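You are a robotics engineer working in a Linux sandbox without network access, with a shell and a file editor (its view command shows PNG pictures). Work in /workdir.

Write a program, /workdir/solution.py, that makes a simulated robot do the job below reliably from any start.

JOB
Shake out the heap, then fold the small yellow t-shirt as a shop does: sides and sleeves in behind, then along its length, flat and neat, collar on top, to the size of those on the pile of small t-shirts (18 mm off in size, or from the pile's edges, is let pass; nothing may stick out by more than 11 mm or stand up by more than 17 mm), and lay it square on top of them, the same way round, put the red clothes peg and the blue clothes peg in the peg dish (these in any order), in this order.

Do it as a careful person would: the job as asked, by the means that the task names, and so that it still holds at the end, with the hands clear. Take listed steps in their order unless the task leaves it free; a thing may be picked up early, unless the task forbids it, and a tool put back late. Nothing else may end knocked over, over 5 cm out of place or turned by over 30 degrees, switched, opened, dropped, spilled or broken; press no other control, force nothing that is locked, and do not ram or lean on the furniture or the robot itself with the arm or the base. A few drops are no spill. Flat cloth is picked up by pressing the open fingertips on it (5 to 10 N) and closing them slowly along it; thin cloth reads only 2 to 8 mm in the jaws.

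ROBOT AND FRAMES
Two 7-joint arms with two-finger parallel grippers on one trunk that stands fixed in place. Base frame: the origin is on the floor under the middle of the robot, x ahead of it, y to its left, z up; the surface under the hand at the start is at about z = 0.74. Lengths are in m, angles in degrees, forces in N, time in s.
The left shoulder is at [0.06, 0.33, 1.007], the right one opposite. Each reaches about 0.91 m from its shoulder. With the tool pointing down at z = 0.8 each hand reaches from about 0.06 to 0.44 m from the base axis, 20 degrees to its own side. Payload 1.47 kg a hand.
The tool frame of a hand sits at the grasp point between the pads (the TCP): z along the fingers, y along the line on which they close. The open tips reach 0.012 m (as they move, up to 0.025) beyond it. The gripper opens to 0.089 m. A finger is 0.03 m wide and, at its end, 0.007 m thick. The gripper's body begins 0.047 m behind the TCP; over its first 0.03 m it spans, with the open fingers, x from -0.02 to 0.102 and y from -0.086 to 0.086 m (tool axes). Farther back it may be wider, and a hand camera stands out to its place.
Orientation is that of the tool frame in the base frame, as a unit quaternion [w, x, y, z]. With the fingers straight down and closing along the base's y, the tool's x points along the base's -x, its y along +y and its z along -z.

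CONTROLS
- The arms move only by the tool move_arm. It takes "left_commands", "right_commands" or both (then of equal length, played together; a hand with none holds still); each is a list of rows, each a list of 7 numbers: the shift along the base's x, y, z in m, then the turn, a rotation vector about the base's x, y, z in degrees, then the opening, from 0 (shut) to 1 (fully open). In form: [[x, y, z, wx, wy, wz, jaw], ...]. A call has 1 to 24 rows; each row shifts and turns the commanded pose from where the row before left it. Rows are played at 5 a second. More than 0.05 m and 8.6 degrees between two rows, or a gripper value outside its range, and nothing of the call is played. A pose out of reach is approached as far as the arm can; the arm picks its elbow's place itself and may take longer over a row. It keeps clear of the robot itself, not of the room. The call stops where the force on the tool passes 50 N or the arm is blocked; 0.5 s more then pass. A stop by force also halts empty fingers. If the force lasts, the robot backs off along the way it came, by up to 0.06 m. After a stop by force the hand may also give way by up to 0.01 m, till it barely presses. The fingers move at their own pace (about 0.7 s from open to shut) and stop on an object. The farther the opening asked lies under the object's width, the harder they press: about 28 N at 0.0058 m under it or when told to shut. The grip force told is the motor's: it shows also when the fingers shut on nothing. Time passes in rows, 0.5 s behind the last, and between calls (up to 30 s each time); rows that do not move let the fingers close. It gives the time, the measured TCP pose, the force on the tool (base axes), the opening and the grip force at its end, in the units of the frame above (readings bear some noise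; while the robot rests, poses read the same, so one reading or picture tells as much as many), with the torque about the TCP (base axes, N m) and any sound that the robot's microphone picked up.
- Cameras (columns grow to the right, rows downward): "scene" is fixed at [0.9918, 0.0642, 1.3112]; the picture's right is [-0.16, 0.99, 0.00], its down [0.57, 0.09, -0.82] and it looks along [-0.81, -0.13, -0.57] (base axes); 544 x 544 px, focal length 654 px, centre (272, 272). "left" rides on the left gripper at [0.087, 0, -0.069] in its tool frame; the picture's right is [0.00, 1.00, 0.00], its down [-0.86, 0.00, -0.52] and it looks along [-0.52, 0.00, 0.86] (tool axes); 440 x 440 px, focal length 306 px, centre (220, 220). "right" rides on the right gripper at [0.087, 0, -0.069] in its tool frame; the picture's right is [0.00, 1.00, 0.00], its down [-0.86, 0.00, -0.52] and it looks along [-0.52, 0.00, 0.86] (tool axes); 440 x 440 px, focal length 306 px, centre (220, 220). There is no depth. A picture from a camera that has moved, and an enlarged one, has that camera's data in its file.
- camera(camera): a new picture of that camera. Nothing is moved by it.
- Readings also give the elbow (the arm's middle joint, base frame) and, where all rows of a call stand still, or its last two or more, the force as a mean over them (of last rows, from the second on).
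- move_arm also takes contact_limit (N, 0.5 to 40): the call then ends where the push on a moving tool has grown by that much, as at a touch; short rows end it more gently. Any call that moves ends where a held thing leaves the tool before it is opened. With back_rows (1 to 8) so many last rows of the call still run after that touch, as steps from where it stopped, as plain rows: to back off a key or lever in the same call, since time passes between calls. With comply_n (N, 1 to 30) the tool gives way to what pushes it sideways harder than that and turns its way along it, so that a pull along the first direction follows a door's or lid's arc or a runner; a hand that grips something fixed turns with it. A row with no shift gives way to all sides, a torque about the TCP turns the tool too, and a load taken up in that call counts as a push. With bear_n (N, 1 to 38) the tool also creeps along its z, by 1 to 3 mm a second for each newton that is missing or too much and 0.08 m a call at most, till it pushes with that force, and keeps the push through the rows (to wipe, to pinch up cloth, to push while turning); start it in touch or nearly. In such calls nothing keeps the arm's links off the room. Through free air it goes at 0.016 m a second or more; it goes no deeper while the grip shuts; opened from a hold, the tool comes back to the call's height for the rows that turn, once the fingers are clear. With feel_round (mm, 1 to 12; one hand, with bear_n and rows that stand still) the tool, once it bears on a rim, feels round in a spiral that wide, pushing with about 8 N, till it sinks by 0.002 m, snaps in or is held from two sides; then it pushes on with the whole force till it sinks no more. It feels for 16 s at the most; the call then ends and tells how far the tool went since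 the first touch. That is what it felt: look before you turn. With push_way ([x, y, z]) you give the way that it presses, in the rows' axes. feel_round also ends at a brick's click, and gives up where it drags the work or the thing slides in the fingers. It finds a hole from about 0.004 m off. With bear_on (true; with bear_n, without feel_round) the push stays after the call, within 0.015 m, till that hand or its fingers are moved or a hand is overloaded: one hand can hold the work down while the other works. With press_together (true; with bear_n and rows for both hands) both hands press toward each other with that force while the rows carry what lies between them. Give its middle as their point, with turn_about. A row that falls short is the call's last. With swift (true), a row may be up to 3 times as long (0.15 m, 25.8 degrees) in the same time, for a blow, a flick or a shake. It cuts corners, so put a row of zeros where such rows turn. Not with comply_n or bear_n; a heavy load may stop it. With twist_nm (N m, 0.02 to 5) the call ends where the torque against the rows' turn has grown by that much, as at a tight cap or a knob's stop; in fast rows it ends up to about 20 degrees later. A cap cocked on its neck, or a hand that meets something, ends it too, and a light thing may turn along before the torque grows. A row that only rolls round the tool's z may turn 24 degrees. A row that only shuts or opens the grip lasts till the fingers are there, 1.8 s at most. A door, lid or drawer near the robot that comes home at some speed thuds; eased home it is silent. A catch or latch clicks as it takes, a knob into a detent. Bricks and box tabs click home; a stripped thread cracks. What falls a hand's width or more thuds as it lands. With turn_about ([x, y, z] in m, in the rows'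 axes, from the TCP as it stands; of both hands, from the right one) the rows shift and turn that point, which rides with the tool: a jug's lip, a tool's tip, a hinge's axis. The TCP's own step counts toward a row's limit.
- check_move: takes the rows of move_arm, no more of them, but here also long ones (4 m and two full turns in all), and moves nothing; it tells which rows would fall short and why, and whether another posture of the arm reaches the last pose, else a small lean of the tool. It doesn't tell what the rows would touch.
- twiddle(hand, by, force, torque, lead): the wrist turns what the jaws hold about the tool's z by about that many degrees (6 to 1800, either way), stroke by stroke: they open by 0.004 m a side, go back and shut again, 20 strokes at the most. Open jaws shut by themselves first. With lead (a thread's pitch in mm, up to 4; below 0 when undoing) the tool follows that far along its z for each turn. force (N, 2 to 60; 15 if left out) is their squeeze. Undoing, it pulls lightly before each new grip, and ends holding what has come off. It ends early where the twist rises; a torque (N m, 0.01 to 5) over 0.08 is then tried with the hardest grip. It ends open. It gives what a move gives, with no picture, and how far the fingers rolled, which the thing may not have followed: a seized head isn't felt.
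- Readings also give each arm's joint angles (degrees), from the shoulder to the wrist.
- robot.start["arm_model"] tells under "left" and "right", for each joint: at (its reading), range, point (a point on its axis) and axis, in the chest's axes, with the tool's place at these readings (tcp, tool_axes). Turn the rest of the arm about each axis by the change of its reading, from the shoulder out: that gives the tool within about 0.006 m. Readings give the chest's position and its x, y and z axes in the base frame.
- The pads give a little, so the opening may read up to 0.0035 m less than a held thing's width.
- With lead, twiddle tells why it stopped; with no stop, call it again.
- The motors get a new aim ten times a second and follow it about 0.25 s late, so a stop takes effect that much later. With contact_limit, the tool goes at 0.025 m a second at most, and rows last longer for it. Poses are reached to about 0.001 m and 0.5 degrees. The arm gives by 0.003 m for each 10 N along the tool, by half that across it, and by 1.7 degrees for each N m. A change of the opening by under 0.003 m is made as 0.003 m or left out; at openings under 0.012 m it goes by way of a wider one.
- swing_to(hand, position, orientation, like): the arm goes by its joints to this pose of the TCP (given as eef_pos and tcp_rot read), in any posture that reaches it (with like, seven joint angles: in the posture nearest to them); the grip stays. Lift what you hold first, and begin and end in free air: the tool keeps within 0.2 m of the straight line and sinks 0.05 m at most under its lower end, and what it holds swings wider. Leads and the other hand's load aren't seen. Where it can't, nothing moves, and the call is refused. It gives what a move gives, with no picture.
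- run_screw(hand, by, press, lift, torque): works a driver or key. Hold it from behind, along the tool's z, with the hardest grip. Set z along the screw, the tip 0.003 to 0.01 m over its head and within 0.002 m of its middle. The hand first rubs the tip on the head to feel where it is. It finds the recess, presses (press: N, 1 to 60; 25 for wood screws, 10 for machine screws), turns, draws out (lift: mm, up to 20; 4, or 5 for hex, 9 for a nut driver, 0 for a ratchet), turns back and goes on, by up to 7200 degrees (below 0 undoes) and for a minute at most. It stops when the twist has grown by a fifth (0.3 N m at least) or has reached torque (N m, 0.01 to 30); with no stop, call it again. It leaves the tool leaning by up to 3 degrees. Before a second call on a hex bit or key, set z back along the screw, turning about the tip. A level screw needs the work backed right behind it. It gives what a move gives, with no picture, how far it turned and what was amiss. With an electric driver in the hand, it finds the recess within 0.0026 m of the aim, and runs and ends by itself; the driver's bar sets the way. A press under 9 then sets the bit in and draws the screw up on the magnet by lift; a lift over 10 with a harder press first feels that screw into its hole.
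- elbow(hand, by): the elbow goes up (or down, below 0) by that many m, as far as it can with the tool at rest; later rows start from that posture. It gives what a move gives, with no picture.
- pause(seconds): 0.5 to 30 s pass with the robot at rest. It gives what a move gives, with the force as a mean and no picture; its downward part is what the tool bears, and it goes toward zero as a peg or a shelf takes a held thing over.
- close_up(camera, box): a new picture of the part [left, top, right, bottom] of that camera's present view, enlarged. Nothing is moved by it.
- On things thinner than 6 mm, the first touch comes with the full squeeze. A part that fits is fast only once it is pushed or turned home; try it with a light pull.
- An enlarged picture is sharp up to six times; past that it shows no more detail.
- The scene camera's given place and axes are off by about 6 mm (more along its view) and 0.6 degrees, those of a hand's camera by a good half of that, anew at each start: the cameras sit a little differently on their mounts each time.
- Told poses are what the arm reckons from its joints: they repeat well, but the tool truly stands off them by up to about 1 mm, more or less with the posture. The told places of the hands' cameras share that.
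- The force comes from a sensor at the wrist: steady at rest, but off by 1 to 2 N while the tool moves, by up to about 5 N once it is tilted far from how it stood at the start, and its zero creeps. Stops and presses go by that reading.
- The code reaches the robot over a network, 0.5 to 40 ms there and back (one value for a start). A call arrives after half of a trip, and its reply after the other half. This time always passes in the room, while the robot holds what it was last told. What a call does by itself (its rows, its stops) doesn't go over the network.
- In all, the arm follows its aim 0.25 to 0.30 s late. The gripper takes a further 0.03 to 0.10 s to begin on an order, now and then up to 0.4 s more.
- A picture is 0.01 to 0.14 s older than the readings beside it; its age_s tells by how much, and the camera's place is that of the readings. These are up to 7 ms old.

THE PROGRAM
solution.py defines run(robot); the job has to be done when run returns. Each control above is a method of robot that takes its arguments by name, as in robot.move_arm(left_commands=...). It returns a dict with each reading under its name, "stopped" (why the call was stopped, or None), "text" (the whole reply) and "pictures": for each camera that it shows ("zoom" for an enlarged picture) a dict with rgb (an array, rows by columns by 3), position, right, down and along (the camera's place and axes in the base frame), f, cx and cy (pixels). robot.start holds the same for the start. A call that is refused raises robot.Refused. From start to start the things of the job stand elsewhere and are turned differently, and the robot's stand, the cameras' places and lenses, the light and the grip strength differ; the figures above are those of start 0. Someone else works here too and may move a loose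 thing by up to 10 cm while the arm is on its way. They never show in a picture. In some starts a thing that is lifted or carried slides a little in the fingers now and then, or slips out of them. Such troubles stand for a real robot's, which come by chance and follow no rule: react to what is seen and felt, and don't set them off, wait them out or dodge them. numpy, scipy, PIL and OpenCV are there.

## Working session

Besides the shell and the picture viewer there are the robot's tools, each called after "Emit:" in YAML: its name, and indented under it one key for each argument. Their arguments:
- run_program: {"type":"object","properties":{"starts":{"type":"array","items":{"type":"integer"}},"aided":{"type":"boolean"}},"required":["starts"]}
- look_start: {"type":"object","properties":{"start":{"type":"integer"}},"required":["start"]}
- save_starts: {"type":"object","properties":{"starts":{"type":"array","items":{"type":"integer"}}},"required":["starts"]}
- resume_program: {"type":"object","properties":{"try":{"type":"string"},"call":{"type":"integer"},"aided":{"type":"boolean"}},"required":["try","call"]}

Start 0 reads:
time_s: 0.0
left_eef_pos: [0.429, 0.173, 1.0324]
left_tcp_rot: [0.0, 0.0, 1.0, 0.0]
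left_force: [0.0, 0.0, 0.0]
left_ft_torque: [0.0, 0.0, 0.0]
left_width: 0.0888
left_gripper_force: 0.1
left_joint angles: [39.4, -15.6, -14.4, 121.7, -4.0, 73.4, -153.4]
left_elbow: [0.0451, 0.359, 1.3031]
right_eef_pos: [0.3613, -0.1511, 1.1161]
right_tcp_rot: [0.0, 0.0, 1.0, 0.0]
right_force: [0.0, 0.0, 0.0]
right_ft_torque: [0.0, 0.0, 0.0]
right_width: 0.0888
right_gripper_force: 0.0
right_joint angles: [62.6, -26.7, -23.5, 115.4, -10.3, 89.4, -138.6]
right_elbow: [0.038, -0.418, 1.2899]
chest position: [0.0001, 0.0, 1.007]
chest axes: [[1.0, 0.0, 0.0], [0.0, 1.0, 0.0], [0.0, 0.0, 1.0]]
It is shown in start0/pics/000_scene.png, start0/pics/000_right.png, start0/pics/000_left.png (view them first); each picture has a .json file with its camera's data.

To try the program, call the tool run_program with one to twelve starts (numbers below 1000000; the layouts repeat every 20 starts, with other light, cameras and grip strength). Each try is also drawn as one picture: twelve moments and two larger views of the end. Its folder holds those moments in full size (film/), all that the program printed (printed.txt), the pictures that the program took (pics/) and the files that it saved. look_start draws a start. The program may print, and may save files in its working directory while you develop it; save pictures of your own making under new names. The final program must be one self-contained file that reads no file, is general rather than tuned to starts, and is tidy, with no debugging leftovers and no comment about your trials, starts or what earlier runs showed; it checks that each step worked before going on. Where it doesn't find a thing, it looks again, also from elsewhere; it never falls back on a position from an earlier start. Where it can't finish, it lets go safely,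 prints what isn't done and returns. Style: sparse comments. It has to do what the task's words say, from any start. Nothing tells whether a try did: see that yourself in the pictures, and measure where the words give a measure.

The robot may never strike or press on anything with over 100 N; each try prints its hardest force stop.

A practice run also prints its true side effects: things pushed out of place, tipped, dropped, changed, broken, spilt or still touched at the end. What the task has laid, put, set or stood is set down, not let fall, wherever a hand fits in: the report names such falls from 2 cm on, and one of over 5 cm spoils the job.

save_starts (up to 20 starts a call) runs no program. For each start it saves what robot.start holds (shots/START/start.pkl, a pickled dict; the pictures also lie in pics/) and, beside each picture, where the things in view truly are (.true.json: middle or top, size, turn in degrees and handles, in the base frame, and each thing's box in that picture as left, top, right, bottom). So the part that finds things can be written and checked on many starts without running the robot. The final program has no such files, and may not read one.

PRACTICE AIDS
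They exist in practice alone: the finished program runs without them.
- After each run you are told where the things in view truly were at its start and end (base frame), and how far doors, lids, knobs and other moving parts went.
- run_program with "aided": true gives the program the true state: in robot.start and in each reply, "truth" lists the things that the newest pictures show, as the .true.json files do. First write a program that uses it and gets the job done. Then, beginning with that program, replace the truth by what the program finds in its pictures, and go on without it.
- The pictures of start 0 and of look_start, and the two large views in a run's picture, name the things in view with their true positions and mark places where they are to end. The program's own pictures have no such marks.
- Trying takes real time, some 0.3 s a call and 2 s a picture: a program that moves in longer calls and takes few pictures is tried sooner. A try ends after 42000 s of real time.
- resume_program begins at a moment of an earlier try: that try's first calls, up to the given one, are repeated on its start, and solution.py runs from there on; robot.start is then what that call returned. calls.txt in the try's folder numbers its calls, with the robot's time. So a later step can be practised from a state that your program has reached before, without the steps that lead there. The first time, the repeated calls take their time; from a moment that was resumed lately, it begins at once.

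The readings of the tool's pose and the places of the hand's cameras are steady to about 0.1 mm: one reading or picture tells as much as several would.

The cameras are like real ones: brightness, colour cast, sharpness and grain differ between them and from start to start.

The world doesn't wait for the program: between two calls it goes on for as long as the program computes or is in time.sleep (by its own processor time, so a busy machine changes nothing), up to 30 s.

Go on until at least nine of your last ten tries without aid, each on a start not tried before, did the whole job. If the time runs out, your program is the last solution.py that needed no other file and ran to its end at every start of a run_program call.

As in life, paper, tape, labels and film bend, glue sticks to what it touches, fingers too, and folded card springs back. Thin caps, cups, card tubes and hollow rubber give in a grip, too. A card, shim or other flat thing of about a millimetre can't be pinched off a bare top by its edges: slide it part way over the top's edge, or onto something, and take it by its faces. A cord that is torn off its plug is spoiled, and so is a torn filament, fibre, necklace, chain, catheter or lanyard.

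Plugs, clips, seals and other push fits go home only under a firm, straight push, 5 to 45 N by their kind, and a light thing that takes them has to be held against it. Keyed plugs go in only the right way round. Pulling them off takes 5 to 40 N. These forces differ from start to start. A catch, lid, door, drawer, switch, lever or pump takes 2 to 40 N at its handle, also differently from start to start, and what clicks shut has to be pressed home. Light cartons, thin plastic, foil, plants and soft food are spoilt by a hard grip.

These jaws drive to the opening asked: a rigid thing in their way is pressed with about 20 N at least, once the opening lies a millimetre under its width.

```bash
cd /workdir; ls -laR . | head -50; cat start0/pics/*.json; nproc; free -g; python3 -V; pip list 2>/dev/null
```

```text
.:
total 16
drwxr-xr-x  4 agent agent 4096 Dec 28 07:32 .
drwxr-xr-x 22 root  root  4096 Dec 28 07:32 ..
drwxr-xr-x  2 agent agent 4096 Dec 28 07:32 pics
drwxr-xr-x  3 agent agent 4096 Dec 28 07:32 start0

./pics:
total 8
drwxr-xr-x 2 agent agent 4096 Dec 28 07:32 .
drwxr-xr-x 4 agent agent 4096 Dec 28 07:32 ..

./start0:
total 12
drwxr-xr-x 3 agent agent 4096 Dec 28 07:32 .
drwxr-xr-x 4 agent agent 4096 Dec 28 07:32 ..
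drwxr-xr-x 2 agent agent 4096 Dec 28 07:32 pics

./start0/pics:
total 988
drwxr-xr-x 2 agent agent   4096 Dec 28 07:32 .
drwxr-xr-x 3 agent agent   4096 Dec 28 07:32 ..
-rw-r--r-- 1 agent agent    193 Jan  1  1970 000_left.json
-rw-r--r-- 1 agent agent 274159 Jan  1  1970 000_left.png
-rw-r--r-- 1 agent agent    190 Jan  1  1970 000_right.json
-rw-r--r-- 1 agent agent 255474 Jan  1  1970 000_right.png
-rw-r--r-- 1 agent agent    198 Jan  1  1970 000_scene.json
-rw-r--r-- 1 agent agent 456284 Jan  1  1970 000_scene.png
{"position": [0.3434, 0.1731, 1.1023], "right": [0.0007, 1.0, 0.0004], "down": [0.8563, -0.0007, 0.5166], "along": [0.5166, -0.0, -0.8563], "f": 305.9, "cx": 220.0, "cy": 220.0, "age_s": 0.114}{"position": [0.2743, -0.1509, 1.185], "right": [0.0001, 1.0, 0.001], "down": [0.856, -0.0006, 0.517], "along": [0.517, 0.0008, -0.856], "f": 305.9, "cx": 220.0, "cy": 220.0, "age_s": 0.138}{"position": [0.9918, 0.0642, 1.3112], "right": [-0.1579, 0.9875, 0.0], "down": [0.5671, 0.0907, -0.8187], "along": [-0.8084, -0.1293, -0.5743], "f": 654.0, "cx": 272.0, "cy": 272.0, "age_s": 0.138}2
               total        used        free      shared  buff/cache   available
Mem:               3           0           3           0           0           3
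Swap:              0           0           0
Python 3.13.15
```

View /workdir/start0/pics/000_scene.png

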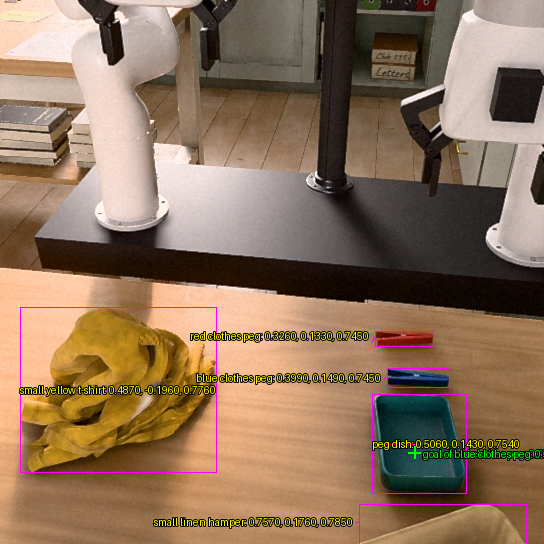

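View /workdir/start0/pics/000_right.png

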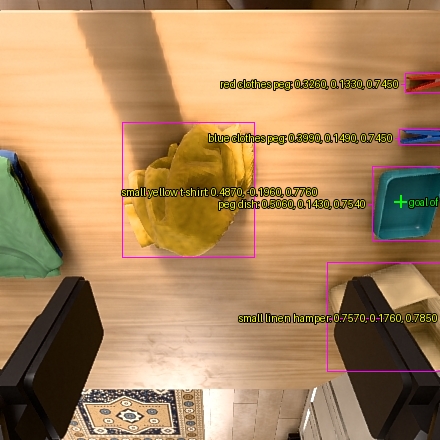

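View /workdir/start0/pics/000_left.png

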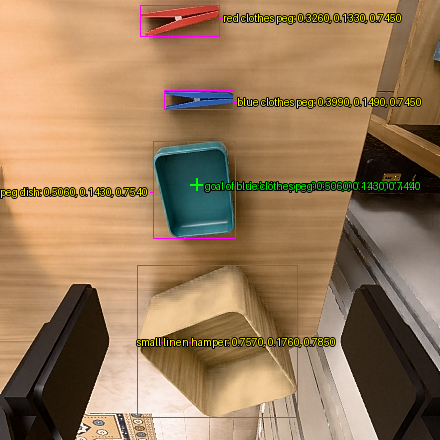

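Emit:
save_starts:
  starts: [0,1,2,3,4,5,6,7,8,9,10,11,12,13,14,15,16,17,18,19]

```text
shots/0: start.pkl, pics/000_scene.true.json, pics/000_right.true.json, pics/000_left.true.json
shots/1: start.pkl, pics/000_scene.true.json, pics/000_right.true.json, pics/000_left.true.json
shots/2: start.pkl, pics/000_scene.true.json, pics/000_right.true.json, pics/000_left.true.json
shots/3: start.pkl, pics/000_scene.true.json, pics/000_right.true.json, pics/000_left.true.json
shots/4: start.pkl, pics/000_scene.true.json, pics/000_right.true.json, pics/000_left.true.json
shots/5: start.pkl, pics/000_scene.true.json, pics/000_right.true.json, pics/000_left.true.json
shots/6: start.pkl, pics/000_scene.true.json, pics/000_right.true.json, pics/000_left.true.json
shots/7: start.pkl, pics/000_scene.true.json, pics/000_right.true.json, pics/000_left.true.json
shots/8: start.pkl, pics/000_scene.true.json, pics/000_right.true.json, pics/000_left.true.json
shots/9: start.pkl, pics/000_scene.true.json, pics/000_right.true.json, pics/000_left.true.json
shots/10: start.pkl, pics/000_scene.true.json, pics/000_right.true.json, pics/000_left.true.json
shots/11: start.pkl, pics/000_scene.true.json, pics/000_right.true.json, pics/000_left.true.json
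shots/12: start.pkl, pics/000_scene.true.json, pics/000_right.true.json, pics/000_left.true.json
shots/13: start.pkl, pics/000_scene.true.json, pics/000_right.true.json, pics/000_left.true.json
shots/14: start.pkl, pics/000_scene.true.json, pics/000_right.true.json, pics/000_left.true.json
shots/15: start.pkl, pics/000_scene.true.json, pics/000_right.true.json, pics/000_left.true.json
shots/16: start.pkl, pics/000_scene.true.json, pics/000_right.true.json, pics/000_left.true.json
shots/17: start.pkl, pics/000_scene.true.json, pics/000_right.true.json, pics/000_left.true.json
shots/18: start.pkl, pics/000_scene.true.json, pics/000_right.true.json, pics/000_left.true.json
shots/19: start.pkl, pics/000_scene.true.json, pics/000_right.true.json, pics/000_left.true.json
```

```bash
cd /workdir; ls -R shots/0; for c in scene right left; do cat shots/0/pics/000_$c.true.json; echo; done; python3 -c "
import pickle
s=pickle.load(open('shots/0/start.pkl','rb'))
for k,v in s.items():
    if k=='pictures':
        for c,p in v.items(): print(c,{a:(b if a!='rgb' else b.shape) for a,b in p.items()})
    else: print(k,':',v)
"; python3 -c "
import numpy, scipy, cv2, PIL; print(numpy.__version__, scipy.__version__, cv2.__version__, PIL.__version__)
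import pkgutil; print([m.name for m in pkgutil.iter_modules() if 'site-packages' in str(m.module_finder.path)])"; which gcc g++ cc clang
```

```text
shots/0:
pics
start.pkl

shots/0/pics:
000_left.json
000_left.png
000_left.true.json
000_right.json
000_right.png
000_right.true.json
000_scene.json
000_scene.png
000_scene.true.json
{"time_s": 0.0, "things": [{"name": "small yellow t-shirt", "centre": [0.487, -0.196, 0.776], "corners": [[0.601, -0.257, 0.742], [0.463, -0.101, 0.747], [0.379, -0.127, 0.75], [0.506, -0.309, 0.749]], "top_z": 0.872, "own_corners": [[0.404, -0.187, 0.742], [0.495, -0.17, 0.742], [0.505, -0.297, 0.741], [0.43, -0.122, 0.741]], "lies_open": 0.17, "neck": [0.583, -0.26, 0.742], "box": [20, 307, 216, 472]}, {"name": "red clothes peg", "centre": [0.326, 0.133, 0.745], "size": [0.074, 0.018, 0.011], "yaw": -81.0, "tilt": 0, "foot_top_z": [0.74, 0.751], "box": [375, 331, 433, 346]}, {"name": "peg dish", "top": [0.506, 0.143, 0.744], "size": [0.074, 0.104], "yaw": -83.0}, {"name": "blue clothes peg", "centre": [0.399, 0.149, 0.745], "size": [0.074, 0.018, 0.011], "yaw": -88.0, "tilt": 0, "foot_top_z": [0.74, 0.751], "box": [387, 368, 449, 387]}, {"name": "peg dish", "centre": [0.506, 0.143, 0.754], "size": [0.085, 0.115, 0.028], "yaw": -83.0, "tilt": 0, "foot_top_z": [0.74, 0.768], "box": [372, 394, 466, 493]}, {"name": "small linen hamper", "centre": [0.757, 0.176, 0.785], "size": [0.165, 0.215, 0.09], "yaw": -62.0, "tilt": 0, "foot_top_z": [0.74, 0.83], "box": [359, 504, 526, 544]}]}
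{"time_s": 0.0, "things": [{"name": "small yellow t-shirt", "centre": [0.487, -0.196, 0.776], "corners": [[0.601, -0.257, 0.742], [0.463, -0.101, 0.747], [0.379, -0.127, 0.75], [0.506, -0.309, 0.749]], "top_z": 0.872, "own_corners": [[0.404, -0.187, 0.742], [0.495, -0.17, 0.742], [0.505, -0.297, 0.741], [0.43, -0.122, 0.741]], "lies_open": 0.17, "neck": [0.583, -0.26, 0.742], "box": [122, 122, 254, 257]}, {"name": "red clothes peg", "centre": [0.326, 0.133, 0.745], "size": [0.074, 0.018, 0.011], "yaw": -81.0, "tilt": 0, "foot_top_z": [0.74, 0.751], "box": [405, 73, 440, 92]}, {"name": "peg dish", "top": [0.506, 0.143, 0.744], "size": [0.074, 0.104], "yaw": -83.0}, {"name": "blue clothes peg", "centre": [0.399, 0.149, 0.745], "size": [0.074, 0.018, 0.011], "yaw": -88.0, "tilt": 0, "foot_top_z": [0.74, 0.751], "box": [399, 129, 440, 144]}, {"name": "peg dish", "centre": [0.506, 0.143, 0.754], "size": [0.085, 0.115, 0.028], "yaw": -83.0, "tilt": 0, "foot_top_z": [0.74, 0.768], "box": [372, 166, 440, 240]}, {"name": "small linen hamper", "centre": [0.757, 0.176, 0.785], "size": [0.165, 0.215, 0.09], "yaw": -62.0, "tilt": 0, "foot_top_z": [0.74, 0.83], "box": [327, 262, 440, 371]}]}
{"time_s": 0.0, "things": [{"name": "small yellow t-shirt", "centre": [0.487, -0.196, 0.776], "corners": [[0.601, -0.257, 0.742], [0.463, -0.101, 0.747], [0.379, -0.127, 0.75], [0.506, -0.309, 0.749]], "top_z": 0.872, "own_corners": [[0.404, -0.187, 0.742], [0.495, -0.17, 0.742], [0.505, -0.297, 0.741], [0.43, -0.122, 0.741]], "lies_open": 0.17, "neck": [0.583, -0.26, 0.742]}, {"name": "red clothes peg", "centre": [0.326, 0.133, 0.745], "size": [0.074, 0.018, 0.011], "yaw": -81.0, "tilt": 0, "foot_top_z": [0.74, 0.751], "box": [140, 5, 219, 36]}, {"name": "peg dish", "top": [0.506, 0.143, 0.744],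 "size": [0.074, 0.104], "yaw": -83.0}, {"name": "blue clothes peg", "centre": [0.399, 0.149, 0.745], "size": [0.074, 0.018, 0.011], "yaw": -88.0, "tilt": 0, "foot_top_z": [0.74, 0.751], "box": [164, 90, 233, 109]}, {"name": "peg dish", "centre": [0.506, 0.143, 0.754], "size": [0.085, 0.115, 0.028], "yaw": -83.0, "tilt": 0, "foot_top_z": [0.74, 0.768], "box": [153, 141, 235, 238]}, {"name": "small linen hamper", "centre": [0.757, 0.176, 0.785], "size": [0.165, 0.215, 0.09], "yaw": -62.0, "tilt": 0, "foot_top_z": [0.74, 0.83], "box": [137, 265, 297, 417]}]}
stopped : None
text : time_s: 0.0
left_eef_pos: [0.429, 0.173, 1.0324]
left_tcp_rot: [0.0, 0.0, 1.0, 0.0]
left_force: [0.0, 0.0, 0.0]
left_ft_torque: [0.0, 0.0, 0.0]
left_width: 0.0888
left_gripper_force: 0.1
left_joint angles: [39.4, -15.6, -14.4, 121.7, -4.0, 73.4, -153.4]
left_elbow: [0.0451, 0.359, 1.3031]
right_eef_pos: [0.3613, -0.1511, 1.1161]
right_tcp_rot: [0.0, 0.0, 1.0, 0.0]
right_force: [0.0, 0.0, 0.0]
right_ft_torque: [0.0, 0.0, 0.0]
right_width: 0.0888
right_gripper_force: 0.0
right_joint angles: [62.6, -26.7, -23.5, 115.4, -10.3, 89.4, -138.6]
right_elbow: [0.038, -0.418, 1.2899]
chest position: [0.0001, 0.0, 1.007]
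chest axes: [[1.0, 0.0, 0.0], [0.0, 1.0, 0.0], [0.0, 0.0, 1.0]]
time_s : 0.0
left_eef_pos : [0.429, 0.173, 1.0324]
left_tcp_rot : [0.0, 0.0, 1.0, 0.0]
left_force : [0.0, 0.0, 0.0]
left_ft_torque : [0.0, 0.0, 0.0]
left_width : 0.0888
left_gripper_force : 0.1
left_joint angles : [39.4, -15.6, -14.4, 121.7, -4.0, 73.4, -153.4]
left_elbow : [0.0451, 0.359, 1.3031]
right_eef_pos : [0.3613, -0.1511, 1.1161]
right_tcp_rot : [0.0, 0.0, 1.0, 0.0]
right_force : [0.0, 0.0, 0.0]
right_ft_torque : [0.0, 0.0, 0.0]
right_width : 0.0888
right_gripper_force : 0.0
right_joint angles : [62.6, -26.7, -23.5, 115.4, -10.3, 89.4, -138.6]
right_elbow : [0.038, -0.418, 1.2899]
chest position : [0.0001, 0.0, 1.007]
chest axes : [[1.0, 0.0, 0.0], [0.0, 1.0, 0.0], [0.0, 0.0, 1.0]]
scene {'position': array([0.9918, 0.0642, 1.3112]), 'right': array([-0.1579,  0.9875,  0.    ]), 'down': array([ 0.5671,  0.0907, -0.8187]), 'along': array([-0.8084, -0.1293, -0.5743]), 'f': 654.0, 'cx': 272.0, 'cy': 272.0, 'age_s': 0.138, 'rgb': (544, 544, 3)}
right {'position': array([ 0.2743, -0.1509,  1.185 ]), 'right': array([1.e-04, 1.e+00, 1.e-03]), 'down': array([ 8.56e-01, -6.00e-04,  5.17e-01]), 'along': array([ 5.17e-01,  8.00e-04, -8.56e-01]), 'f': 305.9, 'cx': 220.0, 'cy': 220.0, 'age_s': 0.138, 'rgb': (440, 440, 3)}
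left {'position': array([0.3434, 0.1731, 1.1023]), 'right': array([7.e-04, 1.e+00, 4.e-04]), 'down': array([ 8.563e-01, -7.000e-04,  5.166e-01]), 'along': array([ 0.5166, -0.    , -0.8563]), 'f': 305.9, 'cx': 220.0, 'cy': 220.0, 'age_s': 0.114, 'rgb': (440, 440, 3)}
arm_model : {'left': {'at': [39.36, -15.57, -14.43, 121.72, -3.98, 73.42, -153.41], 'range': [[-175.0, 175.0], [-116.0, 118.0], [-175.0, 175.0], [-3.0, 181.0], [-175.0, 175.0], [-95.0, 178.0], [-175.0, 175.0]], 'point': [[0.06, 0.33, 0.0], [0.06, 0.33, 0.0], [-0.0008, 0.3799, 0.2822], [0.0453, 0.3589, 0.2959], [0.3611, 0.207, 0.2722], [0.3611, 0.207, 0.2722], [0.429, 0.173, 0.1753]], 'axis': [[0.0, 0.0, -1.0], [0.6342, 0.7732, 0.0], [0.2076, -0.1702, -0.9633], [0.4286, 0.901, -0.0669], [-0.8571, 0.4289, 0.2854], [0.4474, 0.8943, -0.0003], [0.0001, 0.0003, 1.0]], 'slides': [False, False, False, False, False, False, False], 'tcp': [0.429, 0.1729, 0.0255], 'tool_axes': [[-1.0, -0.0001, 0.0001], [-0.0001, 1.0, -0.0003], [-0.0001, -0.0003, -1.0]]}, 'right': {'at': [62.55, -26.74, -23.48, 115.4, -10.33, 89.38, -138.56], 'range': [[-175.0, 175.0], [-116.0, 118.0], [-175.0, 175.0], [-3.0, 181.0], [-175.0, 175.0], [-95.0, 178.0], [-175.0, 175.0]], 'point': [[0.06, -0.33, 0.0], [0.06, -0.33, 0.0], [-0.0008, -0.447, 0.2617], [0.0376, -0.4185, 0.2833], [0.3041, -0.2016, 0.356], [0.3041, -0.2016, 0.356], [0.3611, -0.1512, 0.2591]], 'axis': [[0.0, 0.0, 1.0], [-0.8874, 0.4609, 0.0], [-0.2074, -0.3993, 0.8931], [-0.65, 0.7385, 0.1792], [0.7494, 0.6621, -0.0103], [-0.6621, 0.7494, 0.0], [0.0004, 0.0003, -1.0]], 'slides': [False, False, False, False, False, False, False], 'tcp': [0.3611, -0.1512, 0.1093], 'tool_axes': [[-1.0, -0.0004, -0.0004], [-0.0004, 1.0, 0.0003], [0.0004, 0.0003, -1.0]]}}
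2.3.5 1.16.1 4.12.0 12.3.0
['OpenGL', 'PIL', 'absl', 'etils', 'fsspec', 'glfw', 'importlib_resources', 'mujoco', 'numpy', 'scipy', 'typing_extensions', 'zipp']which: no gcc in (/usr/local/sbin:/usr/local/bin:/usr/sbin:/usr/bin:/sbin:/bin)
which: no g++ in (/usr/local/sbin:/usr/local/bin:/usr/sbin:/usr/bin:/sbin:/bin)
which: no cc in (/usr/local/sbin:/usr/local/bin:/usr/sbin:/usr/bin:/sbin:/bin)
which: no clang in (/usr/local/sbin:/usr/local/bin:/usr/sbin:/usr/bin:/sbin:/bin)
```

```bash
cd /workdir; mkdir -p w; python3 -c "
import pickle, numpy as np, cv2
for part in range(4):
    rows=[]
    for i in range(part*5,part*5+5):
        s=pickle.load(open(f'shots/{i}/start.pkl','rb'))
        ims=[cv2.resize(s['pictures'][c]['rgb'],(380,380),interpolation=cv2.INTER_AREA) for c in ('scene','right','left')]
        im=np.vstack(ims).copy()
        cv2.putText(im,str(i),(5,25),0,0.9,(255,0,255),2)
        rows.append(im)
    cv2.imwrite(f'w/starts{part}.png',np.hstack(rows)[:,:,::-1])
"
```

```text
(no output)
```

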